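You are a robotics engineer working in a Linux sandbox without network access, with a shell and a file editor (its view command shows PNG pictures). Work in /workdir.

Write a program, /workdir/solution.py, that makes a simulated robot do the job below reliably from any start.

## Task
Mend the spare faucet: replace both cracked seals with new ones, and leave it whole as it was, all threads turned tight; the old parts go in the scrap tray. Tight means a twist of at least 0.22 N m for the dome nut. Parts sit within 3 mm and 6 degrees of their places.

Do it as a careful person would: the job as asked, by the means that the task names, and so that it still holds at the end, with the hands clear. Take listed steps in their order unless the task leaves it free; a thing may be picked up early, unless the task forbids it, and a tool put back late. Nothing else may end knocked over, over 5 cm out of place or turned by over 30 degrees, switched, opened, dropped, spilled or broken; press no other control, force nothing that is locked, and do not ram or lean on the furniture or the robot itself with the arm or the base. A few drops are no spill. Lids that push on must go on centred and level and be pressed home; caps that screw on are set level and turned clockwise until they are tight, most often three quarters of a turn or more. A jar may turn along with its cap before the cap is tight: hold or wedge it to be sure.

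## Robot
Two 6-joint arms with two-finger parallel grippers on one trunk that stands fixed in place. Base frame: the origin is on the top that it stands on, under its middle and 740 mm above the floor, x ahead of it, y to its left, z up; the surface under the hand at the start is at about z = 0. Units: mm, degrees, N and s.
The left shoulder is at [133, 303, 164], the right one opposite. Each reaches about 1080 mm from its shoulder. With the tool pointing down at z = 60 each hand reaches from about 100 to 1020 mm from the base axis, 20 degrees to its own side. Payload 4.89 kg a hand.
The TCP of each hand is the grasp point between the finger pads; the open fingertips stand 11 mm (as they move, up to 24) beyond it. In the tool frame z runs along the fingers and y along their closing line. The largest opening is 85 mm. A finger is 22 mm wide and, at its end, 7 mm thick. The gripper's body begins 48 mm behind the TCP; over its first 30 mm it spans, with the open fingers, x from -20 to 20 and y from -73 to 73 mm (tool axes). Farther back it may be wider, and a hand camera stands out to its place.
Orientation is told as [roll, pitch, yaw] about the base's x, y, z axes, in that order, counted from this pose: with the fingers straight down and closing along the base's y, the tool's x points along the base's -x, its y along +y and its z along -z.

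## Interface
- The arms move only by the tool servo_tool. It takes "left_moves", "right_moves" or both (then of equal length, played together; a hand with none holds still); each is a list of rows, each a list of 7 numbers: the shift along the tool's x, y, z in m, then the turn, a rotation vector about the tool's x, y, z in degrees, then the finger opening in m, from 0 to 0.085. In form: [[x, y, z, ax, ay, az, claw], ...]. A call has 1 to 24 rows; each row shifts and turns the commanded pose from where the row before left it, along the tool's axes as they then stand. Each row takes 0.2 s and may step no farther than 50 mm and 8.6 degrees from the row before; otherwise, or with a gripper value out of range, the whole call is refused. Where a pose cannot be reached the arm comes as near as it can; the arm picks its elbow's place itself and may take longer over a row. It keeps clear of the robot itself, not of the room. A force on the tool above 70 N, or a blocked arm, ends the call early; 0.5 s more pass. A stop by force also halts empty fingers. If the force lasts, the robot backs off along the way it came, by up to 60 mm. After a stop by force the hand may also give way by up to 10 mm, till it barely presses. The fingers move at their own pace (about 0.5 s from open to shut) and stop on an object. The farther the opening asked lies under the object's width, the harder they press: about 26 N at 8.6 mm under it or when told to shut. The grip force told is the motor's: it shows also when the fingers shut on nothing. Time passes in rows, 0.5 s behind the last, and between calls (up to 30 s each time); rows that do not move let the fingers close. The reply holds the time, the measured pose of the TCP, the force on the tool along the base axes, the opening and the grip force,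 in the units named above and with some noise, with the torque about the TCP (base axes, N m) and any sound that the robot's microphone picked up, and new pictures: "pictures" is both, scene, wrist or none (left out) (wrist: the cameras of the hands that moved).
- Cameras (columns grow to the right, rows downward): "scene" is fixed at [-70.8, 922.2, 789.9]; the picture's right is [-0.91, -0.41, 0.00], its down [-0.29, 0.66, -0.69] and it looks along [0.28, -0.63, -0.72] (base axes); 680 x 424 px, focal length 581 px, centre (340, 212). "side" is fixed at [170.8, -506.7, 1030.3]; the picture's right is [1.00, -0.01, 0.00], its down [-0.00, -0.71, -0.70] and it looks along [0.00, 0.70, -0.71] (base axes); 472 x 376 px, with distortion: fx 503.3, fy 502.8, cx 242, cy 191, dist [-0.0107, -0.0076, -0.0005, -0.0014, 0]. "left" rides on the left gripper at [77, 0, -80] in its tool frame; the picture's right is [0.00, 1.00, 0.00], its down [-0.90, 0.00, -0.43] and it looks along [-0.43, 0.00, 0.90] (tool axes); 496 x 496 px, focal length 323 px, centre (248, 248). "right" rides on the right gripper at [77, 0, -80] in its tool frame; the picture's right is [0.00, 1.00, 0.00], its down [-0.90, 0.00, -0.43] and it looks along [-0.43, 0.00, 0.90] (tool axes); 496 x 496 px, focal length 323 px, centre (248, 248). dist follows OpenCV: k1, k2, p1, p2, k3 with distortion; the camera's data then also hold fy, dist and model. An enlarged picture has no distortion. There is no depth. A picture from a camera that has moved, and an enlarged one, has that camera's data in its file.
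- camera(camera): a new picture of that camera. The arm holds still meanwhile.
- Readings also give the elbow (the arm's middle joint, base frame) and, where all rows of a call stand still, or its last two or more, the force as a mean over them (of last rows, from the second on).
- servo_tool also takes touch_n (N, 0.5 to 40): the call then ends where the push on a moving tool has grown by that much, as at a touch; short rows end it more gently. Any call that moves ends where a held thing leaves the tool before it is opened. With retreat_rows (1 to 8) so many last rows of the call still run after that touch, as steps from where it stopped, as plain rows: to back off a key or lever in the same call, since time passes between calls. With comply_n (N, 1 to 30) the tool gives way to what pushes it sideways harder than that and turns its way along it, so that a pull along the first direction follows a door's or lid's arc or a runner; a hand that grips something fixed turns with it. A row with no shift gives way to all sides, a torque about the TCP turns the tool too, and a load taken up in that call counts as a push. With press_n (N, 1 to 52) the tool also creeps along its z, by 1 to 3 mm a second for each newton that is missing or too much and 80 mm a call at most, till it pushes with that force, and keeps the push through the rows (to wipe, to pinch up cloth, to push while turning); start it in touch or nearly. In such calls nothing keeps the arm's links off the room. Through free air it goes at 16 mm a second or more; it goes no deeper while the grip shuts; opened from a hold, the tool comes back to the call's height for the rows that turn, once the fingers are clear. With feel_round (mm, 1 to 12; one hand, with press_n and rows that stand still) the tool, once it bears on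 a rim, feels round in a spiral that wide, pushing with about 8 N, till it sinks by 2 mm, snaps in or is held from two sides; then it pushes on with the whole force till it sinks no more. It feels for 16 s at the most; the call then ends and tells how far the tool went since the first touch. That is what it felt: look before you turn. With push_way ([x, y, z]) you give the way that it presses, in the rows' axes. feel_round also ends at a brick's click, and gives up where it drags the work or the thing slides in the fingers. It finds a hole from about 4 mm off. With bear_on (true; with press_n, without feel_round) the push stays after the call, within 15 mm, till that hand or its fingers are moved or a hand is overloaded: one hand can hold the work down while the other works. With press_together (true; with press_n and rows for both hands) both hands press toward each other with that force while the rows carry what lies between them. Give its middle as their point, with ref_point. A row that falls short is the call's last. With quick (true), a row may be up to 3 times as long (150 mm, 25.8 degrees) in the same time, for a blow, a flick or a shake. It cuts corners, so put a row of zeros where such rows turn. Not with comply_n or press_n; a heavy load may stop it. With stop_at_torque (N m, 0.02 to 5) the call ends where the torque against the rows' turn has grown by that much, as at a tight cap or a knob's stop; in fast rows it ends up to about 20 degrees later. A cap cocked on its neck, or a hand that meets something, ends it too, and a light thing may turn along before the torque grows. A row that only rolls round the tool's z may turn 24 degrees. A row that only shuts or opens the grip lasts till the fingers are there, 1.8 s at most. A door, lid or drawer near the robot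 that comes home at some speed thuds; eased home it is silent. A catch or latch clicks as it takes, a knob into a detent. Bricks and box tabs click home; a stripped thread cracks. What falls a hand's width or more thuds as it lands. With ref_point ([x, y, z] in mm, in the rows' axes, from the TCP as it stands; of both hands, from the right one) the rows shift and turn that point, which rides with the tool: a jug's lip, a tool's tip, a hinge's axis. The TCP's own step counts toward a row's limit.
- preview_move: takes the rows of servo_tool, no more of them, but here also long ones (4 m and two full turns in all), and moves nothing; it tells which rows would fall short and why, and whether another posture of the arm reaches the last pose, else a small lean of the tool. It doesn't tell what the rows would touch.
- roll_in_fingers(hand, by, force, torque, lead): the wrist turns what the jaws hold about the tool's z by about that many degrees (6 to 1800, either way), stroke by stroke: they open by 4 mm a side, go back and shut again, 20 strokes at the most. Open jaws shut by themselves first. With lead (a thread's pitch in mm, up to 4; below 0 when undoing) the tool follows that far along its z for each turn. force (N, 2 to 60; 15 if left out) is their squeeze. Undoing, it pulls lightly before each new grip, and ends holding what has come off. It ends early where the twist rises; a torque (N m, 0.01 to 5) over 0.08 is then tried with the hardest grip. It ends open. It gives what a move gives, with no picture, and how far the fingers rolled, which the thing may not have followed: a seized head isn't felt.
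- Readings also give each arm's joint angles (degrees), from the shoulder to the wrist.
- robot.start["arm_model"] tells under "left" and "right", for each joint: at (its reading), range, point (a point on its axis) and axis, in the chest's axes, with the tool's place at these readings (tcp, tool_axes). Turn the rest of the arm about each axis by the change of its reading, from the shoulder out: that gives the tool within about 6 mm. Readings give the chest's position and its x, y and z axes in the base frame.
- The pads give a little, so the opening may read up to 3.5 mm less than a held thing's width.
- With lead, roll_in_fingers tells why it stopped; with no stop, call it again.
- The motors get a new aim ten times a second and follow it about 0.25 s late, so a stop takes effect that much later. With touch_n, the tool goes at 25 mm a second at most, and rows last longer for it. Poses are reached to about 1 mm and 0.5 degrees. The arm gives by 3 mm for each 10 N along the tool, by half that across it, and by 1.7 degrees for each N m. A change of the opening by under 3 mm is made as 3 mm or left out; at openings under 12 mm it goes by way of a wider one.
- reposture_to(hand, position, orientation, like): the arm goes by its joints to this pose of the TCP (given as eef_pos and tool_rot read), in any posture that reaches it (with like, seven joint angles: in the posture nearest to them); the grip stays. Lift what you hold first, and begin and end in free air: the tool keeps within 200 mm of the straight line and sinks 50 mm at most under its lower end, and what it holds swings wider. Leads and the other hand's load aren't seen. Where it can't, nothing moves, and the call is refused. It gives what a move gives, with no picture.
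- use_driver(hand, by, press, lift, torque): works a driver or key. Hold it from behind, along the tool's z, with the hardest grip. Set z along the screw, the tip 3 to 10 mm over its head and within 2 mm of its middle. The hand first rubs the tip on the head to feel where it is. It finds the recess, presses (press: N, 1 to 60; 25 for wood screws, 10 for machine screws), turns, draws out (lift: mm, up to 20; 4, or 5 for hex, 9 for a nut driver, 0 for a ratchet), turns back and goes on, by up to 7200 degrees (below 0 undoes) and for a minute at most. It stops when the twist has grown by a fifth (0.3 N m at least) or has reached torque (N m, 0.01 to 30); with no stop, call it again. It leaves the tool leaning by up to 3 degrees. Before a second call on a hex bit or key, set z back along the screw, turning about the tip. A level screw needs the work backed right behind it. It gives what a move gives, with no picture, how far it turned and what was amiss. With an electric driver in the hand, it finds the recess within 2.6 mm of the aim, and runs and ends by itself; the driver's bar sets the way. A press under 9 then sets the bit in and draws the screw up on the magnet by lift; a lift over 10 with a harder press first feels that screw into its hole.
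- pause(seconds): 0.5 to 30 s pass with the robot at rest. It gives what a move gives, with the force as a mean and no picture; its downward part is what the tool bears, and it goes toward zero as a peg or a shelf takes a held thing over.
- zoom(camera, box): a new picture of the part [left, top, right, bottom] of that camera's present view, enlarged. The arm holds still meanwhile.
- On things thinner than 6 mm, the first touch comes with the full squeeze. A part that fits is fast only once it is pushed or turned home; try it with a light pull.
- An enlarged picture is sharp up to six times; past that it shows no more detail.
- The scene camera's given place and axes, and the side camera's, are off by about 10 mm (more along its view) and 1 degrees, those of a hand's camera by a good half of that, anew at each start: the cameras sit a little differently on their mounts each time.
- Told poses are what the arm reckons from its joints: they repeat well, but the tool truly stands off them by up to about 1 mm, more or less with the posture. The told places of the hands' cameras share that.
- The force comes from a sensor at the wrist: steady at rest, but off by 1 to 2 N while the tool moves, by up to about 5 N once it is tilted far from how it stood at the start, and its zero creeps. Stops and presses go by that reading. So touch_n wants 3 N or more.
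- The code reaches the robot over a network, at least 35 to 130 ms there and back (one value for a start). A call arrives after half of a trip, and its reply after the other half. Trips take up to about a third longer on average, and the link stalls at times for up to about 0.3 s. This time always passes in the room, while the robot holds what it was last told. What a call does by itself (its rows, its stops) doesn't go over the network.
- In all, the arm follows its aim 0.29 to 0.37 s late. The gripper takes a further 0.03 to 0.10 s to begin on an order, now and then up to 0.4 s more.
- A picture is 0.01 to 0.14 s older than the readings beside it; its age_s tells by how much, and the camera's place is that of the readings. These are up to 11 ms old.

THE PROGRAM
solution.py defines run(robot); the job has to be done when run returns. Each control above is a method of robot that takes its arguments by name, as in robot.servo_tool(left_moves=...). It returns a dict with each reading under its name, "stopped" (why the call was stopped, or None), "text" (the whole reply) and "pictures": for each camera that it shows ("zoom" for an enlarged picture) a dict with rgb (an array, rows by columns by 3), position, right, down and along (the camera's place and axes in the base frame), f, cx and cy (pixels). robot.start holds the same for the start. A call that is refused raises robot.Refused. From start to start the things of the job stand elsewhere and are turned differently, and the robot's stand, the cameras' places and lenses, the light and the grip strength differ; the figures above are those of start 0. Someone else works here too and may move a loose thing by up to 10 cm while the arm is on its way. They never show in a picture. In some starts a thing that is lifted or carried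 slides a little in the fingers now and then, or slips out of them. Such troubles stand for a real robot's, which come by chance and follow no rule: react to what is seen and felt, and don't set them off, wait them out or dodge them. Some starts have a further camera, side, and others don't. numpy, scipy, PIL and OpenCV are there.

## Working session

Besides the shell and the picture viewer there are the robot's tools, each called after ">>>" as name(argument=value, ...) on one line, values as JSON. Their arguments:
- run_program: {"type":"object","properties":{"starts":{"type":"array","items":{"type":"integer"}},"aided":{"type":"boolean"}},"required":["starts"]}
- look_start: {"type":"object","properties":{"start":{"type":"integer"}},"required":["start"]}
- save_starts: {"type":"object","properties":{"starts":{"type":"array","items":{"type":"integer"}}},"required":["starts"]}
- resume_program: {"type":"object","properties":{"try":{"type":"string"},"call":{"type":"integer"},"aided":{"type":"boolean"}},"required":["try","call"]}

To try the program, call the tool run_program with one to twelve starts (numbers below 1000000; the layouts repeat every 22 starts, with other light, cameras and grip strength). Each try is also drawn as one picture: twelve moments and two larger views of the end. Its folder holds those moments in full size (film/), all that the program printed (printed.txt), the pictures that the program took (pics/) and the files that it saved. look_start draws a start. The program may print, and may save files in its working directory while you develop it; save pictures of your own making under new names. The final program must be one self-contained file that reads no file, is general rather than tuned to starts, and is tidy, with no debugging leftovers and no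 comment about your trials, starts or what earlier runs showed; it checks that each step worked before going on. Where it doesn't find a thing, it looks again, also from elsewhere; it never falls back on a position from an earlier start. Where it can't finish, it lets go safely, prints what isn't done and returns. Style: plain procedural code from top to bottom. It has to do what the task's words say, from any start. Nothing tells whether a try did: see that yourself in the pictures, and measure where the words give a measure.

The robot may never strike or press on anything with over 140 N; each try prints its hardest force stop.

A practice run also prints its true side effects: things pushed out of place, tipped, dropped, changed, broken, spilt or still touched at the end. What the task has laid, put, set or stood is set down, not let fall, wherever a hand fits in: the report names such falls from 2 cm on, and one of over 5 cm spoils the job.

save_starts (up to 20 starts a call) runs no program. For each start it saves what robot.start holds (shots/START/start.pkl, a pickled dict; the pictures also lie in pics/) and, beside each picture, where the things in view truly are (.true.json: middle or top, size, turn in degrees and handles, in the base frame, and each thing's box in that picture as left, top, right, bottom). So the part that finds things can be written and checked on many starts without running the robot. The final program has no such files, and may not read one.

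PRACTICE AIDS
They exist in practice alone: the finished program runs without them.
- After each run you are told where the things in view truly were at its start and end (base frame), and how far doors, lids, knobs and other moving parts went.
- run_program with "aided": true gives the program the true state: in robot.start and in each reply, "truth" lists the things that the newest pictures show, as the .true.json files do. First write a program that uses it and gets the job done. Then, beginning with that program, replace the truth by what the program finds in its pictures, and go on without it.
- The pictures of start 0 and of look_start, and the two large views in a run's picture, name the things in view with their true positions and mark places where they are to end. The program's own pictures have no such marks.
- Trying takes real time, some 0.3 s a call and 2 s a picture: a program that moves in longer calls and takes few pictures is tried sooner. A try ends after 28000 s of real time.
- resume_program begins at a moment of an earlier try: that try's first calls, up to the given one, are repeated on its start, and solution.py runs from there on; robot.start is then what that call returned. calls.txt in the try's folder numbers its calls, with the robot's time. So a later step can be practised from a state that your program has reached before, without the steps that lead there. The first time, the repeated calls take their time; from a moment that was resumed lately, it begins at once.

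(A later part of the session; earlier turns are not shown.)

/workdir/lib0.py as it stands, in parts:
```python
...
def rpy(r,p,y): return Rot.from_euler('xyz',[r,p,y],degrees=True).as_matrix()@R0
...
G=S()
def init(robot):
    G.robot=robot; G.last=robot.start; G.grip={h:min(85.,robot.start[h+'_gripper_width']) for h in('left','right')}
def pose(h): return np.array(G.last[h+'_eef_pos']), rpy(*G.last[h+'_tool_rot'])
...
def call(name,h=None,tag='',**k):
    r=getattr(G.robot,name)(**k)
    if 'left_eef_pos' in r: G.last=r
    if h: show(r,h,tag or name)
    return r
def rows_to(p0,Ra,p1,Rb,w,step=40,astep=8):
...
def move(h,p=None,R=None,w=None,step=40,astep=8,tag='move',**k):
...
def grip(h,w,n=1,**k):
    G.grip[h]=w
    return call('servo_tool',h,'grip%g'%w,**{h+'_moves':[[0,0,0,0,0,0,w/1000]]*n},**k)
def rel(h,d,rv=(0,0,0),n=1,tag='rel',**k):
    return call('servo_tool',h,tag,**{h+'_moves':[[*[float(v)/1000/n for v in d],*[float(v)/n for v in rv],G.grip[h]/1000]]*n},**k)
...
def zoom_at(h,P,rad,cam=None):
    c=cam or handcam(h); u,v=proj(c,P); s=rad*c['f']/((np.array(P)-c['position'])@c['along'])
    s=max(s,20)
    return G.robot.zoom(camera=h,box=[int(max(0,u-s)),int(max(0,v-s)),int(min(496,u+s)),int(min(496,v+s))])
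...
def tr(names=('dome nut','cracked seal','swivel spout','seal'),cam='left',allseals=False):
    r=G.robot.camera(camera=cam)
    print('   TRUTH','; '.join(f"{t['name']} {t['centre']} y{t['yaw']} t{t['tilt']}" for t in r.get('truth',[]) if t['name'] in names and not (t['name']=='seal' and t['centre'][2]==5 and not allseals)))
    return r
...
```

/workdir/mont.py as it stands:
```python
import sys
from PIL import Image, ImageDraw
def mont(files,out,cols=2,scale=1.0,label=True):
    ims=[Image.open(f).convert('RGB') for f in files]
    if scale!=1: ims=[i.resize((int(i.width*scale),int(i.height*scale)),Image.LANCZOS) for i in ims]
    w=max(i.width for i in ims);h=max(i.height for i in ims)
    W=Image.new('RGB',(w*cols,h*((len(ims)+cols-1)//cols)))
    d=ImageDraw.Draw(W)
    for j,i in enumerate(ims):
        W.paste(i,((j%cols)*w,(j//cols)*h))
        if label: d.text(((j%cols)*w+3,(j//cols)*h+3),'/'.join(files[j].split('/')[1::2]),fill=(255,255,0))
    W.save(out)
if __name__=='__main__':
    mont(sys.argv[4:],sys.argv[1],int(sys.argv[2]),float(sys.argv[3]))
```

```bash
cd /workdir; head -14 runs/013_start7/printed.txt | cut -c1-220;  python3 mont.py pics/m.png 4 0.75 $(ls runs/013_start7/pics/*.png | tail -n 8)
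```

```text
move t 102.3 p [320.7, 449.6, 219.6] r [0.0, 0.1, 65.8] F [-0.4, -0.1, -0.8] T [0.01, -0.09, -0.01] w 59.6 0.1 q [-37.3, -38.6, 0.0, 133.6, 95.0, 89.9, 28.5] STOP None
move t 104.0 p [319.6, 620.6, 220.2] r [-0.2, 0.2, 65.8] F [-0.4, -0.7, -0.3] T [0.1, -0.09, 0.0] w 59.6 0.0 q [-61.9, -25.5, 0.0, 128.0, 102.3, 89.8, 3.9] STOP None
move t 105.3 p [254.8, 619.5, 170.1] r [0.2, -0.2, 66.9] F [0.0, 0.1, -0.5] T [-0.01, -0.03, -0.01] w 59.6 0.1 q [-74.3, -33.3, 0.0, 139.2, 106.2, 90.2, -7.4] STOP None
   TRUTH swivel spout [227.0, 554.0, 87.0] y-113.0 t2; dome nut [380.0, 721.0, 14.0] y59.0 t0; cracked seal [264.0, 388.0, 9.0] y-91.0 t0
move t 106.8 p [255.3, 620.6, 84.9] r [0.3, -0.1, 66.9] F [-0.3, 0.6, 0.4] T [-0.08, -0.08, -0.01] w 59.6 0.1 q [-74.1, -24.4, 0.0, 149.3, 125.1, 90.3, -7.2] STOP None
grip30 t 107.9 p [255.3, 620.6, 85.2] r [0.3, -0.2, 66.9] F [-0.5, 0.4, 0.9] T [-0.03, -0.13, -0.01] w 44.4 32.4 q [-74.0, -24.5, 0.0, 149.4, 125.1, 90.3, -7.1] STOP None
   TRUTH swivel spout [227.0, 554.0, 87.0] y-113.0 t2; dome nut [380.0, 721.0, 14.0] y59.0 t0; cracked seal [264.0, 388.0, 9.0] y-91.0 t0
rel t 109.1 p [255.4, 620.5, 85.3] r [0.3, -0.2, 66.9] F [0.1, 1.2, -4.9] T [0.02, -0.12, 0.0] w 44.4 32.9 q [-74.0, -24.6, 0.0, 149.3, 125.0, 90.3, -7.1] STOP None
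rel t 110.2 p [255.3, 620.5, 87.3] r [0.4, -0.1, 66.9] F [0.3, 0.9, -5.9] T [0.02, -0.08, 0.0] w 44.4 33.0 q [-74.0, -24.8, 0.0, 149.1, 124.5, 90.3, -7.1] STOP None
rel t 112.7 p [254.9, 620.4, 88.6] r [0.0, -0.4, 157.3] F [-3.2, -1.8, -1.9] T [-0.09, -0.01, -0.03] w 44.4 32.9 q [-74.1, -25.0, 0.0, 148.9, 124.0, 90.4, 83.2] STOP None
   TRUTH swivel spout [321.0, 592.0, 91.0] y-23.0 t2; dome nut [380.0, 721.0, 14.0] y59.0 t0; cracked seal [264.0, 388.0, 9.0] y-91.0 t0
rel t 113.9 p [254.8, 620.1, 97.5] r [-0.1, -0.3, 157.1] F [0.4, -0.3, -5.7] T [-0.03, 0.04, 0.01] w 44.4 32.7 q [-74.2, -26.4, 0.0, 148.0, 121.8, 90.3, 82.9] STOP None
rel t 115.0 p [254.9, 619.8, 106.3] r [-0.1, -0.3, 157.0] F [0.1, 0.5, -7.6] T [-0.09, -0.08, 0.0] w 44.4 33.0 q [-74.1, -27.5, 0.0, 147.0, 119.6, 90.3, 82.9] STOP None
rel t 116.2 p [255.4, 619.9, 115.8] r [-0.1, -0.2, 157.1] F [1.7, 0.0, -9.7] T [0.05, -0.15, 0.03] w 44.4 32.5 q [-74.1, -28.7, 0.0, 145.9, 117.4, 90.2, 83.0] STOP None
```

View /workdir/pics/m.png

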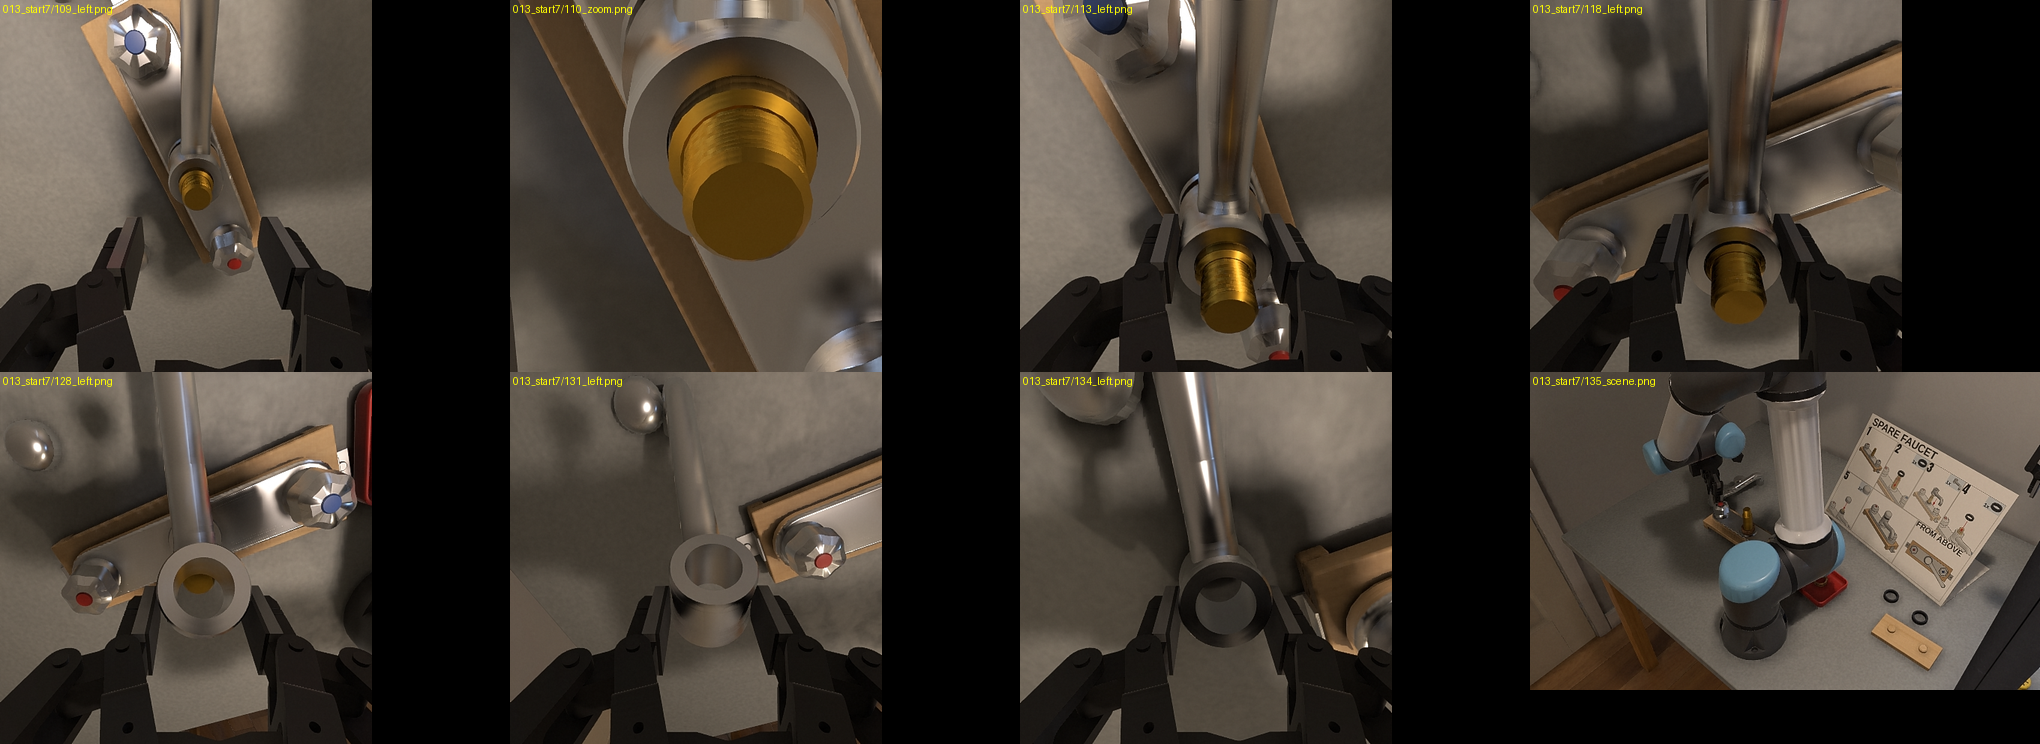

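```bash
cd /workdir; sed -n 84,98p runs/013_start7/calls.txt
cat > exp.py <<'E'
def dirv(a): return np.array([np.cos(np.radians(a)),np.sin(np.radians(a)),0])
def run(robot):
    init(robot)
    h='left'; G.grip[h]=30
    C=np.array([255,620,0.])
    rel(h,[0,0,0],[0,0,-50],n=6)
    grip(h,60)
    move(h,[255,620,200])
    tr()
    a=[t for t in robot.camera(camera='left')['truth'] if t['name']=='swivel spout'][0]['yaw']
    move(h,[300,620,200],rpy(0,0,20))
    move(h,C+dirv(a)*50+[0,0,160],rpy(0,0,a),w=38)
    tr()
    move(h,C+dirv(a)*50+[0,0,90])
    call('pause',h,seconds=1)
    grip(h,0)
    tr()
    rel(h,[0,0,0],[0,-2,0],n=2)
    for i in range(8):
        rel(h,[0,0,-10],n=2)
    call('pause',h,seconds=2)
    tr(); zoom_at(h,[255,620,113],30)
E
cat lib0.py exp.py > solution.py
```

```text
84 101.0 s camera
85 102.3 s servo_tool
86 104.0 s servo_tool
87 105.3 s servo_tool
88 105.4 s camera
89 105.5 s zoom
90 106.8 s servo_tool
91 107.9 s servo_tool
92 108.0 s camera
93 109.1 s servo_tool
94 110.2 s servo_tool
95 112.7 s servo_tool
96 112.8 s camera
97 113.9 s servo_tool
98 115.0 s servo_tool
```

>>> resume_program(try="013_start7", call=92, aided=true)

```text
start 7: the program ran to its end; ended at 136 s after 24 calls; force stops 0; side effects: fix swivel is still touched; picture: runs/014_start7/film.png
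truly, at the start (base frame, mm): seal middle [336.0, 232.0, 5.0], turned -139.0 degrees; swivel spout middle [226.0, 555.0, 89.0], turned -114.0 degrees; seal middle [325.0, 151.0, 5.0], turned 162.0 degrees; dome nut middle [255.0, 620.0, 115.0], turned -90.0 degrees; cracked seal middle [255.0, 620.0, 97.0], turned -90.0 degrees; fix scrap top [255.0, 396.0, 4.0], turned 82.0 degrees; vent cap middle [315.0, -75.0, 8.0], turned -90.0 degrees; seedling pot middle [313.0, -155.0, 24.0], turned -90.0 degrees; seedling pot middle [240.0, -115.0, 24.0], turned -90.0 degrees; spares block middle [250.0, 145.0, 10.0], turned -90.0 degrees; seedling pot middle [240.0, -195.0, 24.0], turned -90.0 degrees; leaflet middle [524.0, 312.0, 133.0], turned -103.0 degrees; seedling pot middle [313.0, -235.0, 24.0], turned -90.0 degrees
truly, at the end (base frame, mm): seal middle [336.0, 232.0, 5.0], turned -139.0 degrees; swivel spout middle [286.0, 559.0, 168.0], turned -63.0 degrees; seal middle [325.0, 151.0, 5.0], turned 162.0 degrees; dome nut middle [380.0, 721.0, 14.0], turned 59.0 degrees; cracked seal middle [255.0, 620.0, 49.0], turned -89.0 degrees; cracked seal middle [264.0, 388.0, 9.0], turned -91.0 degrees; fix scrap top [255.0, 396.0, 4.0], turned 82.0 degrees; scrap tray middle [255.0, 396.0, 11.0], turned 82.0 degrees; leaflet middle [524.0, 312.0, 133.0], turned -103.0 degrees; vent cap middle [315.0, -75.0, 8.0], turned -90.0 degrees; seedling pot middle [313.0, -155.0, 24.0], turned -90.0 degrees; seedling pot middle [240.0, -115.0, 24.0], turned -90.0 degrees; spares block middle [250.0, 145.0, 10.0], turned -90.0 degrees; seedling pot middle [240.0, -195.0, 24.0], turned -90.0 degrees; seedling pot middle [313.0, -235.0, 24.0], turned -90.0 degrees
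91.0 t0
move t 119.9 p [278.1, 574.8, 90.7] r [-0.1, 0.1, -62.9] F [-0.8, 0.8, 0.5] T [-0.13, -0.15, 0.01] w 38.1 0.1 q [-65.3, -28.5, 0.0, 150.0, 121.5, 90.2, -128.2] STOP None
pause t 121.5 p [278.0, 574.7, 90.7] r [0.0, 0.2, -62.9] F [-0.9, 0.7, 0.4] T [-0.12, -0.16, 0.01] w 38.1 0.1 q [-65.3, -28.6, 0.0, 150.0, 121.6, 90.1, -128.2] STOP None
grip0 t 122.6 p [278.2, 574.7, 90.8] r [0.1, 0.2, -62.9] F [0.5, 0.3, 0.3] T [-0.02, -0.11, -0.03] w 20.9 33.3 q [-65.3, -28.6, 0.0, 150.0, 121.6, 90.1, -128.2] STOP None
   TRUTH swivel spout [288.0, 556.0, 87.0] y-63.0 t2; dome nut [380.0, 721.0, 14.0] y59.0 t0; cracked seal [264.0, 388.0, 9.0] y-91.0 t0
rel t 123.8 p [277.8, 575.1, 91.6] r [0.0, -1.2, -63.0] F [0.2, -0.6, 3.1] T [0.24, 0.05, -0.01] w 20.9 33.0 q [-66.5, -28.5, 0.0, 149.6, 120.3, 89.1, -129.5] STOP None
rel t 125.0 p [277.9, 575.2, 100.1] r [0.0, -1.7, -63.0] F [0.4, -0.2, -2.5] T [0.04, 0.03, -0.02] w 20.9 32.8 q [-67.0, -29.7, 0.0, 148.6, 117.7, 88.7, -130.0] STOP None
rel t 126.1 p [277.7, 575.4, 110.7] r [0.0, -2.0, -62.9] F [-0.3, 0.5, -2.7] T [-0.01, -0.03, -0.02] w 20.9 33.3 q [-67.2, -30.9, 0.0, 147.2, 115.1, 88.4, -130.2] STOP None
rel t 127.2 p [277.5, 575.8, 120.1] r [0.1, -2.0, -62.9] F [-0.4, -0.2, -2.5] T [0.0, -0.09, 0.0] w 20.9 32.8 q [-67.3, -31.9, 0.0, 146.1, 112.9, 88.4, -130.3] STOP None
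rel t 128.4 p [277.4, 575.8, 130.3] r [0.2, -2.3, -63.0] F [1.9, -2.3, -3.7] T [0.0, -0.1, -0.05] w 20.9 32.6 q [-67.7, -32.9, 0.0, 144.8, 110.5, 88.1, -130.7] STOP None
rel t 129.5 p [276.8, 576.4, 140.2] r [0.0, -2.0, -62.9] F [-0.3, 0.0, -2.3] T [0.05, -0.06, -0.01] w 20.9 33.2 q [-67.6, -33.7, 0.0, 143.6, 108.6, 88.4, -130.5] STOP None
rel t 130.6 p [277.2, 577.4, 149.9] r [0.0, -2.0, -62.9] F [0.1, 0.1, -2.7] T [0.04, -0.01, -0.01] w 20.9 33.2 q [-67.5, -34.2, 0.0, 142.2, 106.7, 88.4, -130.5] STOP None
rel t 131.7 p [277.1, 577.1, 160.2] r [0.1, -2.0, -62.9] F [0.0, 0.3, -2.7] T [0.0, -0.01, -0.02] w 20.9 32.5 q [-67.5, -34.9, 0.0, 140.9, 104.7, 88.4, -130.5] STOP None
rel t 132.8 p [276.6, 577.7, 170.4] r [0.0, -2.0, -62.9] F [0.1, 0.2, -3.0] T [0.03, 0.01, 0.0] w 20.9 32.9 q [-67.7, -35.5, 0.0, 139.6, 102.8, 88.4, -130.7] STOP None
pause t 135.4 p [276.6, 577.7, 170.4] r [0.1, -2.0, -62.9] F [0.3, 0.2, -3.3] T [0.02, 0.03, -0.01] w 20.9 33.0 q [-67.7, -35.5, 0.0, 139.6, 102.8, 88.4, -130.7] STOP None
   TRUTH swivel spout [286.0, 559.0, 168.0] y-63.0 t0; dome nut [380.0, 721.0, 14.0] y59.0 t0; cracked seal [264.0, 388.0, 9.0] y-91.0 t0
```

```bash
cd /workdir; tail -1 runs/014_start7/calls.txt
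cat >> lib0.py <<'E'
def dirv(a): return np.array([np.cos(np.radians(a)),np.sin(np.radians(a)),0])
def rot(ax,a): return Rot.from_rotvec(np.array(ax,float)*a,degrees=True).as_matrix()
E
cat > exp.py <<'E'
def run(robot):
    init(robot)
    h='left'; G.grip[h]=0
    C=np.array([255,620,0.])
    move(h,[400,640,200])
    move(h,[480,800,200],rpy(0,0,0)@rot([0,1,0],-2))
    move(h,[480,800,50],rpy(0,0,0)@rot([0,1,0],10))
    tr()
    rel(h,[0,0,30],n=12,touch_n=4)
    tr()
    grip(h,40)
    call('pause',h,seconds=2)
    tr()
    move(h,[480,800,200],rpy(0,0,0))
    tr()
    move(h,[255,620,200],rpy(0,0,0),w=50)
    tr(); zoom_at(h,[255,620,80],50)
    move(h,[255,620,67.5])
    grip(h,30)
    tr()
    for i in range(8):
        rel(h,[0,0,-10],n=2)
        tr()
    move(h,[330,620,200])
    move(h,[420,620,200])
    move(h,[420,620,26])
    tr()
    grip(h,50)
    move(h,[420,620,100])
    move(h,[420,700,100],rpy(0,0,90))
    move(h,[420,700,100],rpy(0,0,170))
    move(h,[410,640,60],rpy(0,-45,180))
    robot.camera(camera='left')
    zoom_at(h,[255,620,75],50)
    zoom_at(h,[255,722,60],50)
E
cat lib0.py exp.py > solution.py
```

```text
116 135.5 s zoom
```

>>> resume_program(try="014_start7", call=116, aided=true)

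```text
start 7: the program ran to its end; ended at 179 s after 45 calls; force stops 0; side effects: none; picture: runs/015_start7/film.png
truly, at the start (base frame, mm): seal middle [336.0, 232.0, 5.0], turned -139.0 degrees; swivel spout middle [226.0, 555.0, 89.0], turned -114.0 degrees; seal middle [325.0, 151.0, 5.0], turned 162.0 degrees; dome nut middle [255.0, 620.0, 115.0], turned -90.0 degrees; cracked seal middle [255.0, 620.0, 97.0], turned -90.0 degrees; fix scrap top [255.0, 396.0, 4.0], turned 82.0 degrees; vent cap middle [315.0, -75.0, 8.0], turned -90.0 degrees; seedling pot middle [313.0, -155.0, 24.0], turned -90.0 degrees; seedling pot middle [240.0, -115.0, 24.0], turned -90.0 degrees; spares block middle [250.0, 145.0, 10.0], turned -90.0 degrees; seedling pot middle [240.0, -195.0, 24.0], turned -90.0 degrees; leaflet middle [524.0, 312.0, 133.0], turned -103.0 degrees; seedling pot middle [313.0, -235.0, 24.0], turned -90.0 degrees
truly, at the end (base frame, mm): seal middle [336.0, 232.0, 5.0], turned -139.0 degrees; swivel spout middle [497.0, 801.0, 28.0], turned -1.0 degrees; seal middle [325.0, 151.0, 5.0], turned 162.0 degrees; dome nut middle [380.0, 721.0, 14.0], turned 59.0 degrees; cracked seal middle [256.0, 619.0, 95.0], turned -82.0 degrees; cracked seal middle [264.0, 388.0, 9.0], turned -91.0 degrees; fix scrap top [255.0, 396.0, 4.0], turned 82.0 degrees; scrap tray middle [255.0, 396.0, 11.0], turned 82.0 degrees; leaflet middle [524.0, 312.0, 133.0], turned -103.0 degrees; vent cap middle [315.0, -75.0, 8.0], turned -90.0 degrees; seedling pot middle [313.0, -155.0, 24.0], turned -90.0 degrees; seedling pot middle [240.0, -115.0, 24.0], turned -90.0 degrees; spares block middle [250.0, 145.0, 10.0], turned -90.0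 degrees; seedling pot middle [240.0, -195.0, 24.0], turned -90.0 degrees; seedling pot middle [313.0, -235.0, 24.0], turned -90.0 degrees
al [255.0, 620.0, 109.0] y-88.0 t1; cracked seal [264.0, 388.0, 9.0] y-91.0 t0
rel t 163.4 p [255.2, 619.7, 138.5] r [-0.2, 0.1, 0.4] F [0.0, -0.4, 0.1] T [0.06, -0.03, 0.0] w 32.3 3.8 q [-74.3, -30.6, 0.0, 143.0, 112.1, 90.0, -73.9] STOP stopped in row 2 (left hand): the held thing left the tool; the commanded pose is now the measured one
   TRUTH swivel spout [497.0, 801.0, 28.0] y-1.0 t13; dome nut [380.0, 721.0, 14.0] y59.0 t0; cracked seal [255.0, 620.0, 115.0] y-88.0 t0; cracked seal [264.0, 388.0, 9.0] y-91.0 t0
rel t 164.6 p [255.1, 619.7, 148.5] r [-0.2, 0.1, 0.4] F [-0.3, -0.6, -0.8] T [0.1, -0.05, -0.02] w 29.9 0.2 q [-74.3, -31.4, 0.0, 141.7, 110.1, 90.0, -73.8] STOP stopped in row 2 (left hand): the held thing left the tool; the commanded pose is now the measured one
   TRUTH swivel spout [497.0, 801.0, 28.0] y-1.0 t13; dome nut [380.0, 721.0, 14.0] y59.0 t0; cracked seal [256.0, 619.0, 96.0] y-82.0 t16; cracked seal [264.0, 388.0, 9.0] y-91.0 t0
move t 166.0 p [330.3, 619.9, 199.5] r [-0.2, 0.3, 0.4] F [-0.7, -0.1, -0.8] T [0.02, -0.14, -0.02] w 29.9 0.0 q [-59.9, -22.9, 0.0, 129.7, 106.5, 90.2, -59.4] STOP None
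move t 167.3 p [420.3, 619.9, 200.5] r [-0.2, 0.3, 0.4] F [-0.1, -0.1, -0.5] T [0.0, -0.04, -0.01] w 29.9 0.1 q [-47.9, -10.2, 0.0, 121.0, 110.4, 90.1, -47.5] STOP None
move t 169.0 p [419.4, 620.0, 26.3] r [-0.2, 0.2, 0.4] F [0.4, 0.2, -0.2] T [-0.03, 0.05, 0.01] w 29.9 0.1 q [-48.1, 7.9, 0.0, 135.8, 143.5, 90.0, -47.7] STOP None
   TRUTH swivel spout [497.0, 801.0, 28.0] y-1.0 t13; dome nut [380.0, 721.0, 14.0] y59.0 t0; cracked seal [256.0, 619.0, 95.0] y-82.0 t16; cracked seal [264.0, 388.0, 9.0] y-91.0 t0
grip50 t 170.2 p [419.4, 619.9, 26.3] r [-0.2, 0.1, 0.4] F [0.5, 0.2, -0.3] T [-0.05, 0.05, 0.01] w 49.9 0.0 q [-48.1, 7.9, 0.0, 135.9, 143.5, 90.0, -47.7] STOP None
move t 171.3 p [420.1, 620.3, 99.5] r [-0.1, 0.1, 0.4] F [-0.3, 0.3, -0.7] T [-0.06, -0.05, -0.02] w 49.9 0.0 q [-48.1, -1.9, 0.0, 131.0, 128.9, 90.0, -47.7] STOP None
move t 174.4 p [420.3, 699.3, 99.7] r [-0.3, 0.1, 90.1] F [-0.8, -0.4, -0.6] T [0.05, -0.13, -0.01] w 49.9 0.1 q [-55.0, 4.1, 0.0, 124.8, 129.0, 89.7, 35.1] STOP None
move t 177.1 p [419.7, 700.1, 100.6] r [0.1, -0.2, 169.9] F [0.4, 0.3, -0.8] T [-0.04, 0.05, -0.01] w 49.9 0.0 q [-54.9, 4.2, 0.0, 124.5, 128.5, 90.2, 115.0] STOP None
move t 179.0 p [410.7, 640.8, 59.6] r [-0.4, -45.3, -179.8] F [0.6, -0.9, -0.3] T [0.03, 0.06, -0.09] w 49.9 0.0 q [-36.5, 24.7, 0.0, 106.4, 92.1, 115.2, 152.6] STOP None
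```

```bash
cd /workdir; sed -E 's/dome nut \[380[^;]*; //; s/; cracked seal \[264.*//; s/ q \[[^]]*\]//' runs/015_start7/printed.txt | head -30 | cut -c1-200;  python3 mont.py pics/m.png 4 0.9 $(ls runs/015_start7/pics/*.png | tail -n 20 | sed -n '3p;5p;7p;15p;16p;18p;19p;20p')
```

```text
move t 137.1 p [401.0, 640.0, 198.6] r [0.0, -2.0, -63.0] F [-0.7, 0.0, -2.6] T [0.04, -0.1, -0.01] w 20.9 32.8 STOP None
move t 139.6 p [479.0, 800.2, 200.6] r [-0.1, -1.9, -0.1] F [0.1, 0.2, -2.3] T [-0.03, 0.04, -0.01] w 20.9 32.6 STOP None
move t 141.1 p [480.5, 800.1, 49.8] r [0.0, 10.1, 0.0] F [0.7, -0.6, -2.2] T [0.09, 0.11, -0.03] w 20.9 32.3 STOP None
   TRUTH swivel spout [500.0, 800.0, 43.0] y0.0 t12
rel t 143.4 p [477.1, 800.1, 34.8] r [0.0, 10.1, 0.0] F [-0.2, 0.2, -2.6] T [-0.05, -0.01, 0.01] w 20.9 32.7 STOP stopped in row 8 (left hand): the force on the tool changed by as much as was asked; t
   TRUTH swivel spout [497.0, 800.0, 28.0] y0.0 t12
grip40 t 144.6 p [477.2, 800.2, 34.9] r [0.0, 10.1, 0.0] F [-0.2, 0.0, -0.1] T [-0.02, -0.06, 0.0] w 40.0 0.0 STOP None
pause t 147.2 p [477.2, 800.2, 34.8] r [0.0, 10.1, 0.0] F [-0.3, -0.2, 0.1] T [0.01, -0.07, 0.0] w 40.0 0.1 STOP None
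   TRUTH swivel spout [497.0, 801.0, 28.0] y-1.0 t13
move t 149.0 p [480.3, 799.6, 199.9] r [0.2, -0.1, -0.1] F [0.1, 0.5, -0.6] T [-0.08, -0.02, -0.02] w 40.0 0.0 STOP None
   TRUTH swivel spout [497.0, 801.0, 28.0] y-1.0 t13
move t 151.6 p [255.9, 619.1, 199.5] r [-0.1, 0.0, 0.5] F [0.5, 1.0, -0.7] T [-0.14, 0.07, -0.01] w 49.9 0.0 STOP None
   TRUTH swivel spout [497.0, 801.0, 28.0] y-1.0 t13; cracked seal [255.0, 620.0, 49.0] y-89.0 t0
move t 153.3 p [255.4, 620.0, 68.0] r [-0.3, 0.1, 0.4] F [-0.2, 0.1, 0.1] T [0.01, -0.04, 0.0] w 49.9 0.1 STOP None
grip30 t 155.0 p [255.2, 619.9, 68.1] r [-0.2, 0.1, 0.4] F [0.4, 0.4, 0.2] T [-0.04, 0.05, -0.01] w 36.1 16.1 STOP None
   TRUTH swivel spout [497.0, 801.0, 28.0] y-1.0 t13; cracked seal [255.0, 620.0, 49.0] y-89.0 t1
rel t 156.2 p [255.4, 620.1, 78.4] r [-0.2, 0.1, 0.4] F [-0.5, 0.0, 0.0] T [0.0, -0.1, -0.02] w 36.1 16.0 STOP None
   TRUTH swivel spout [497.0, 801.0, 28.0] y-1.0 t13; cracked seal [255.0, 620.0, 59.0] y-89.0 t1
rel t 157.4 p [255.4, 620.0, 87.9] r [-0.2, 0.1, 0.4] F [0.0, -0.3, -1.5] T [0.04, -0.04, -0.02] w 36.1 16.3 STOP None
   TRUTH swivel spout [497.0, 801.0, 28.0] y-1.0 t13; cracked seal [255.0, 620.0, 69.0] y-89.0 t1
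rel t 158.6 p [255.3, 620.0, 98.2] r [-0.2, 0.1, 0.4] F [0.9, -0.1, -0.6] T [0.0, 0.1, 0.0] w 36.1 16.3 STOP None
   TRUTH swivel spout [497.0, 801.0, 28.0] y-1.0 t13; cracked seal [255.0, 620.0, 79.0] y-89.0 t1
rel t 159.8 p [255.5, 619.7, 108.1] r [-0.2, 0.1, 0.4] F [-0.7, 0.1, -0.6] T [-0.02, -0.12, -0.02] w 36.1 16.2 STOP None
   TRUTH swivel spout [497.0, 801.0, 28.0] y-1.0 t13; cracked seal [255.0, 620.0, 89.0] y-89.0 t1
rel t 161.0 p [255.2, 620.1, 117.7] r [-0.2, 0.1, 0.4] F [0.8, 0.1, -0.9] T [-0.02, 0.09, -0.01] w 36.1 16.6 STOP None
   TRUTH swivel spout [497.0, 801.0, 28.0] y-1.0 t13; cracked seal [255.0, 620.0, 99.0] y-88.0 t1
rel t 162.2 p [255.4, 620.0, 128.4] r [-0.2, 0.1, 0.4] F [-0.1, 0.1, -0.7] T [-0.02, -0.03, -0.02] w 36.1 16.6 STOP None
   TRUTH swivel spout [497.0, 801.0, 28.0] y-1.0 t13; cracked seal [255.0, 620.0, 109.0] y-88.0 t1
rel t 163.4 p [255.2, 619.7, 138.5] r [-0.2, 0.1, 0.4] F [0.0, -0.4, 0.1] T [0.06, -0.03, 0.0] w 32.3 3.8 STOP stopped in row 2 (left hand): the held thing left the tool; the commanded pose is now the
   TRUTH swivel spout [497.0, 801.0, 28.0] y-1.0 t13; cracked seal [255.0, 620.0, 115.0] y-88.0 t0
```

View /workdir/pics/m.png

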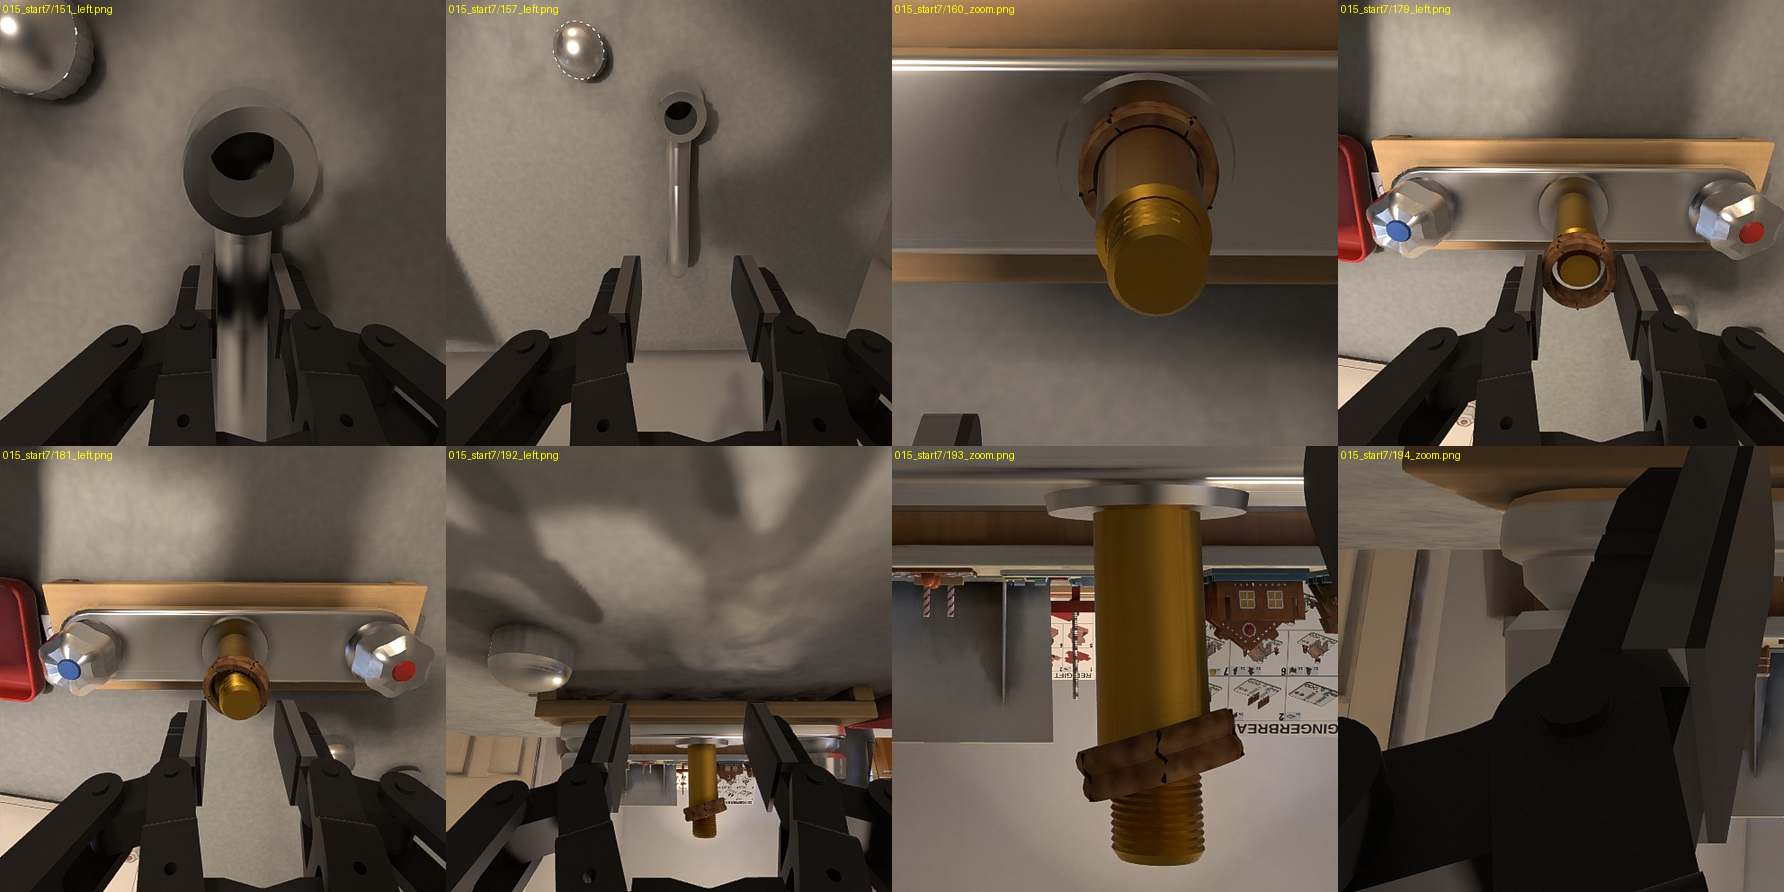

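```bash
cd /workdir; sed -n 126,136p runs/015_start7/calls.txt
cat >> lib0.py <<'E'
def brief(h,name,near,tag=''):
    r=G.robot.camera(camera=h)
    ts=[t for t in r.get('truth',[]) if t['name']==name]
    t=min(ts,key=lambda t:np.linalg.norm(np.array(t['centre'])-near)) if ts else None
    p=pose(h)[0]
    print(tag,'p',p,'w',G.last[h+'_gripper_width'],G.last[h+'_gripper_force'],'F',G.last[h+'_ft_force'],'obj',t and (t['centre'],t['tilt'],np.round(np.array(t['centre'])-p,1)),(G.last['stopped'] or '')[:60])
    return t
def q(h,d,n=1,rv=(0,0,0),**k):
    return call('servo_tool',None,**{h+'_moves':[[*[float(v)/1000/n for v in d],*[float(v)/n for v in rv],G.grip[h]/1000]]*n},**k)
E
cat > exp.py <<'E'
def run(robot):
    init(robot)
    h='left'; G.grip[h]=50
    for w in (34,33,31.5):
        move(h,[255,620,66.8],rpy(0,0,0),w=50)
        grip(h,w)
        q(h,[0,0,-58],6)
        brief(h,'cracked seal',pose(h)[0],'w%g'%w)
        for i in range(8):
            q(h,[0,0,-2],2)
            t=brief(h,'cracked seal',pose(h)[0],'   up')
        q(h,[0,0,-20],3)
        t=brief(h,'cracked seal',pose(h)[0],'   high')
        if t['centre'][2]<125: return
        q(h,[0,0,20],3)
        for i in range(4):
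            q(h,[0,0,8],4)
            t=brief(h,'cracked seal',pose(h)[0],'   down')
        move(h,[255,620,68],step=10)
        grip(h,50)
        t=brief(h,'cracked seal',pose(h)[0],'   released')
E
cat lib0.py exp.py > solution.py
```

```text
126 149.0 s servo_tool
127 149.1 s camera
128 151.6 s servo_tool
129 151.7 s camera
130 151.8 s zoom
131 153.3 s servo_tool
132 155.0 s servo_tool
133 155.1 s camera
134 156.2 s servo_tool
135 156.3 s camera
136 157.4 s servo_tool
```

>>> resume_program(try="015_start7", call=131, aided=true)

```text
start 7: the program ran to its end; ended at 169 s after 22 calls; force stops 0; side effects: none; picture: runs/016_start7/film.png
truly, at the start (base frame, mm): seal middle [336.0, 232.0, 5.0], turned -139.0 degrees; swivel spout middle [226.0, 555.0, 89.0], turned -114.0 degrees; seal middle [325.0, 151.0, 5.0], turned 162.0 degrees; dome nut middle [255.0, 620.0, 115.0], turned -90.0 degrees; cracked seal middle [255.0, 620.0, 97.0], turned -90.0 degrees; fix scrap top [255.0, 396.0, 4.0], turned 82.0 degrees; vent cap middle [315.0, -75.0, 8.0], turned -90.0 degrees; seedling pot middle [313.0, -155.0, 24.0], turned -90.0 degrees; seedling pot middle [240.0, -115.0, 24.0], turned -90.0 degrees; spares block middle [250.0, 145.0, 10.0], turned -90.0 degrees; seedling pot middle [240.0, -195.0, 24.0], turned -90.0 degrees; leaflet middle [524.0, 312.0, 133.0], turned -103.0 degrees; seedling pot middle [313.0, -235.0, 24.0], turned -90.0 degrees
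truly, at the end (base frame, mm): seal middle [336.0, 232.0, 5.0], turned -139.0 degrees; swivel spout middle [497.0, 801.0, 28.0], turned -1.0 degrees; seal middle [325.0, 151.0, 5.0], turned 162.0 degrees; dome nut middle [380.0, 721.0, 14.0], turned 59.0 degrees; cracked seal middle [255.0, 619.0, 95.0], turned -86.0 degrees; cracked seal middle [264.0, 388.0, 9.0], turned -91.0 degrees; fix scrap top [255.0, 396.0, 4.0], turned 82.0 degrees; scrap tray middle [255.0, 396.0, 11.0], turned 82.0 degrees; vent cap middle [315.0, -75.0, 8.0], turned -90.0 degrees; seedling pot middle [313.0, -155.0, 24.0], turned -90.0 degrees; leaflet middle [524.0, 312.0, 133.0], turned -103.0 degrees; seedling pot middle [240.0, -115.0, 24.0], turned -90.0 degrees; spares block middle [250.0, 145.0, 10.0], turned -90.0 degrees; seedling pot middle [240.0, -195.0, 24.0], turned -90.0 degrees; seedling pot middle [313.0, -235.0, 24.0], turned -90.0 degrees
move t 154.2 p [255.0, 619.9, 67.4] r [0.1, -0.3, -0.1] F [0.4, 0.0, 0.4] T [0.01, 0.02, 0.0] w 49.9 0.0 q [-74.6, -22.0, 0.0, 151.4, 129.6, 89.8, -74.7] STOP None
grip34 t 155.3 p [255.0, 620.0, 66.7] r [0.1, -0.3, -0.1] F [0.0, 0.4, 0.2] T [-0.04, -0.03, 0.01] w 36.1 4.8 q [-74.6, -21.8, 0.0, 151.5, 129.8, 89.8, -74.7] STOP None
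w34 p [254.9 619.6 124.8] w 36.1 4.6 F [0.5, 0.1, -1.4] obj ([255.0, 620.0, 108.0], 2, array([  0.1,   0.4, -16.8])) 
   up p [254.8 619.7 126.7] w 36.1 4.3 F [0.6, 0.6, -1.4] obj ([255.0, 620.0, 110.0], 2, array([  0.2,   0.3, -16.7])) 
   up p [255.  619.8 129. ] w 36.1 4.4 F [0.3, 1.1, -1.6] obj ([255.0, 620.0, 112.0], 2, array([  0. ,   0.2, -17. ])) 
   up p [254.8 619.6 130.8] w 36.1 5.1 F [-0.2, 0.5, -1.3] obj ([255.0, 620.0, 114.0], 2, array([  0.2,   0.4, -16.8])) 
   up p [255.  619.5 132.9] w 35.6 3.5 F [0.0, 0.1, -1.0] obj ([255.0, 620.0, 115.0], 2, array([  0. ,   0.5, -17.9])) 
   up p [254.9 619.4 135. ] w 35.2 2.7 F [-0.5, 0.4, -0.9] obj ([255.0, 620.0, 115.0], 2, array([  0.1,   0.6, -20. ])) stopped in row 2 (left hand): the held thing left the tool; 
   up p [254.9 619.4 136.9] w 35.6 2.6 F [0.1, 0.3, -0.8] obj ([255.0, 620.0, 115.0], 2, array([  0.1,   0.6, -21.9])) 
   up p [254.9 619.6 139.1] w 35.2 2.4 F [0.2, 0.6, -0.4] obj ([255.0, 619.0, 115.0], 2, array([  0.1,  -0.6, -24.1])) 
   up p [255.1 619.5 141.2] w 34.1 0.1 F [0.0, 0.4, -0.8] obj ([255.0, 619.0, 96.0], 17, array([ -0.1,  -0.5, -45.2])) stopped in row 2 (left hand): the held thing left the tool; 
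   high p [255.1 619.4 161.7] w 34.1 0.0 F [0.2, 0.5, -0.8] obj ([255.0, 619.0, 95.0], 17, array([ -0.1,  -0.4, -66.7]))
```

```bash
cd /workdir; cat > exp.py <<'E'
def run(robot):
    init(robot)
    h='left'; G.grip[h]=50
    C=np.array([255,620,80])
    for w,n in ((34,2),(32,2),(29,2),(24,2),(16,2),(0,2),(34,5),(29,5),(16,5),(33,1)):
        G.grip[h]=50
        call('servo_tool',None,left_moves=rows_to(*pose(h),np.array([255,620,66.8]),rpy(0,0,0),50,10))
        G.grip[h]=w; q(h,[0,0,0])
        q(h,[0,0,-40],4)
        t0=brief(h,'cracked seal',C,'TRIAL w%g n%d'%(w,n))
        q(h,[0,0,-50],n)
        t=brief(h,'cracked seal',C,'   high')
        if t['centre'][2]<118:
            if t['centre'][2]>60:
                G.grip[h]=50
                call('servo_tool',None,left_moves=rows_to(*pose(h),np.array([255,620,t['centre'][2]+14]),rpy(0,0,0),50,10))
                G.grip[h]=32; q(h,[0,0,0])
        elif w<29:
            G.grip[h]=31; q(h,[0,0,0])
            t=brief(h,'cracked seal',C,'   eased')
        call('servo_tool',None,left_moves=rows_to(*pose(h),np.array([255,620,74]),rpy(0,0,0),G.grip[h],6))
        t=brief(h,'cracked seal',C,'   down')
        G.grip[h]=50; q(h,[0,0,0])
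        t=brief(h,'cracked seal',C,'   released')
        if t['centre'][2]>51: return
E
cat lib0.py exp.py > solution.py
```

```text
(no output)
```

>>> resume_program(try="015_start7", call=131, aided=true)

```text
start 7: the program ran to its end; ended at 173 s after 20 calls; force stops 1, the hardest at 74 N; side effects: none; picture: runs/017_start7/film.png
truly, at the start (base frame, mm): seal middle [336.0, 232.0, 5.0], turned -139.0 degrees; swivel spout middle [226.0, 555.0, 89.0], turned -114.0 degrees; seal middle [325.0, 151.0, 5.0], turned 162.0 degrees; dome nut middle [255.0, 620.0, 115.0], turned -90.0 degrees; cracked seal middle [255.0, 620.0, 97.0], turned -90.0 degrees; fix scrap top [255.0, 396.0, 4.0], turned 82.0 degrees; vent cap middle [315.0, -75.0, 8.0], turned -90.0 degrees; seedling pot middle [313.0, -155.0, 24.0], turned -90.0 degrees; seedling pot middle [240.0, -115.0, 24.0], turned -90.0 degrees; spares block middle [250.0, 145.0, 10.0], turned -90.0 degrees; seedling pot middle [240.0, -195.0, 24.0], turned -90.0 degrees; leaflet middle [524.0, 312.0, 133.0], turned -103.0 degrees; seedling pot middle [313.0, -235.0, 24.0], turned -90.0 degrees
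truly, at the end (base frame, mm): seal middle [336.0, 232.0, 5.0], turned -139.0 degrees; seal middle [325.0, 151.0, 5.0], turned 162.0 degrees; dome nut middle [380.0, 721.0, 14.0], turned 59.0 degrees; cracked seal middle [255.0, 620.0, 92.0], turned -84.0 degrees; cracked seal middle [264.0, 388.0, 9.0], turned -91.0 degrees; fix scrap top [255.0, 396.0, 4.0], turned 82.0 degrees; scrap tray middle [255.0, 396.0, 11.0], turned 82.0 degrees; vent cap middle [315.0, -75.0, 8.0], turned -90.0 degrees; leaflet middle [524.0, 312.0, 133.0], turned -103.0 degrees; seedling pot middle [313.0, -155.0, 24.0], turned -90.0 degrees; seedling pot middle [240.0, -115.0, 24.0], turned -90.0 degrees; spares block middle [250.0, 145.0, 10.0], turned -90.0 degrees; seedling pot middle [240.0, -195.0, 24.0], turned -90.0 degrees; seedling pot middle [313.0, -235.0, 24.0], turned -90.0 degrees
TRIAL w34 n2 p [254.8 619.4 106.8] w 36.1 4.6 F [0.4, 0.5, -0.3] obj ([255.0, 619.0, 90.0], 1, array([  0.2,  -0.4, -16.8])) 
   high p [254.8 619.4 156.4] w 34.3 0.0 F [0.4, 0.6, -1.4] obj ([255.0, 619.0, 133.0], 2, array([  0.2,  -0.4, -23.4])) stopped in row 2 (left hand): the held thing left the tool; 
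   down p [255.1 619.8  73.7] w 36.1 4.4 F [-0.4, 0.0, 0.2] obj ([255.0, 620.0, 57.0], 6, array([ -0.1,   0.2, -16.7])) 
   released p [255.1 619.7  73.7] w 50.4 0.1 F [-0.1, 0.0, 0.3] obj ([255.0, 620.0, 49.0], 0, array([ -0.1,   0.3, -24.7])) 
TRIAL w32 n2 p [255.  619.7 107. ] w 36.1 12.1 F [-0.2, 0.5, -0.7] obj ([255.0, 619.0, 89.0], 1, array([  0. ,  -0.7, -18. ])) 
   high p [255.1 619.7 157.2] w 32.3 1.0 F [-0.2, -0.1, -0.5] obj ([255.0, 620.0, 130.0], 3, array([ -0.1,   0.3, -27.2])) stopped in row 2 (left hand): the held thing left the tool; 
   down p [255.2 622.2 114.5] w 32.8 3.3 F [-0.4, 3.0, 4.7] obj ([255.0, 620.0, 92.0], 15, array([ -0.2,  -2.2, -22.5])) stopped in row 14 (left hand): the force on the tool passed 
   released p [254.4 621.3 114.7] w 50.4 0.1 F [0.3, 0.1, -0.2] obj ([255.0, 620.0, 92.0], 13, array([  0.6,  -1.3, -22.7]))
```

```bash
cd /workdir; cat > exp.py <<'E'
def go(h,p,w,step=10,**k):
    G.grip[h]=w
    return call('servo_tool',None,left_moves=rows_to(*pose(h),np.array(p,float),rpy(0,0,0),w,step),**k)
def obj(name,near):
    r=G.robot.camera(camera='left')
    ts=[t for t in r.get('truth',[]) if t['name']==name]
    return min(ts,key=lambda t:np.linalg.norm(np.array(t['centre'])-near))
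def put_back(h,C):
    for k in range(4):
        t=obj('cracked seal',C)
        if np.hypot(*(np.array(t['centre'])-C)[:2])>8: return False
        if t['centre'][2]<51: return True
        if t['centre'][2]>118:
            go(h,[255,620,72],G.grip[h],6,touch_n=12); go(h,pose(h)[0],50)
        else:
            go(h,pose(h)[0],50)
            go(h,[255,620,t['centre'][2]+10],50); go(h,pose(h)[0],30); q(h,[0,0,-8],2)
            go(h,[255,620,72],30,6,touch_n=12); go(h,pose(h)[0],50)
    return False
def run(robot):
    init(robot)
    h='left'; G.grip[h]=50
    C=np.array([255,620,80])
    for w,n,w2 in ((35.5,2,35.5),(35,2,35),(35,4,35),(34.5,2,34.5),(35,1,35),(35.5,2,32),(35,2,32),(34,1,34),(34,4,34),(34,2,34),(30,4,30),(0,2,0)):
        go(h,[255,620,66.8],50)
        G.grip[h]=w; q(h,[0,0,0])
        q(h,[0,0,-40],4)
        t0=obj('cracked seal',C); d0=t0['centre'][2]-pose(h)[0][2]; s0=(G.last[h+'_gripper_width'],G.last[h+'_gripper_force'])
        rows=[[0,0,-.05/n,0,0,0,(w if i<n/2 else w2)/1000] for i in range(n)]
        G.grip[h]=w2
        call('servo_tool',None,left_moves=rows)
        t=obj('cracked seal',C); d=t['centre'][2]-pose(h)[0][2]
        print('w',w,'n',n,w2,'before',round(d0,1),s0,'after',round(d,1),t['tilt'],G.last[h+'_gripper_width'],G.last[h+'_gripper_force'],'z',pose(h)[0][2],(G.last['stopped'] or '')[:50])
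        if w<30: return
        if not put_back(h,C): print('lost'); return
E
cat lib0.py exp.py > solution.py
```

```text
(no output)
```

>>> resume_program(try="015_start7", call=131, aided=true)

```text
start 7: the program ran to its end; ended at 192 s after 37 calls; force stops 0; side effects: none; picture: runs/018_start7/film.png
truly, at the start (base frame, mm): seal middle [336.0, 232.0, 5.0], turned -139.0 degrees; swivel spout middle [226.0, 555.0, 89.0], turned -114.0 degrees; seal middle [325.0, 151.0, 5.0], turned 162.0 degrees; dome nut middle [255.0, 620.0, 115.0], turned -90.0 degrees; cracked seal middle [255.0, 620.0, 97.0], turned -90.0 degrees; fix scrap top [255.0, 396.0, 4.0], turned 82.0 degrees; vent cap middle [315.0, -75.0, 8.0], turned -90.0 degrees; seedling pot middle [313.0, -155.0, 24.0], turned -90.0 degrees; seedling pot middle [240.0, -115.0, 24.0], turned -90.0 degrees; spares block middle [250.0, 145.0, 10.0], turned -90.0 degrees; seedling pot middle [240.0, -195.0, 24.0], turned -90.0 degrees; leaflet middle [524.0, 312.0, 133.0], turned -103.0 degrees; seedling pot middle [313.0, -235.0, 24.0], turned -90.0 degrees
truly, at the end (base frame, mm): seal middle [336.0, 232.0, 5.0], turned -139.0 degrees; seal middle [325.0, 151.0, 5.0], turned 162.0 degrees; dome nut middle [380.0, 721.0, 14.0], turned 59.0 degrees; cracked seal middle [255.0, 621.0, 94.0], turned -83.0 degrees; cracked seal middle [264.0, 388.0, 9.0], turned -91.0 degrees; fix scrap top [255.0, 396.0, 4.0], turned 82.0 degrees; scrap tray middle [255.0, 396.0, 11.0], turned 82.0 degrees; vent cap middle [315.0, -75.0, 8.0], turned -90.0 degrees; leaflet middle [524.0, 312.0, 133.0], turned -103.0 degrees; seedling pot middle [313.0, -155.0, 24.0], turned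 -90.0 degrees; seedling pot middle [240.0, -115.0, 24.0], turned -90.0 degrees; spares block middle [250.0, 145.0, 10.0], turned -90.0 degrees; seedling pot middle [240.0, -195.0, 24.0], turned -90.0 degrees; seedling pot middle [313.0, -235.0, 24.0], turned -90.0 degrees
w 35.5 n 2 35.5 before -57.5 (36.1, 0.1) after -107.9 0 36.1 0.2 z 156.9 
w 35 n 2 35 before -18.0 (36.1, 1.6) after -23.6 2 35.6 0.8 z 156.6 
lost
```

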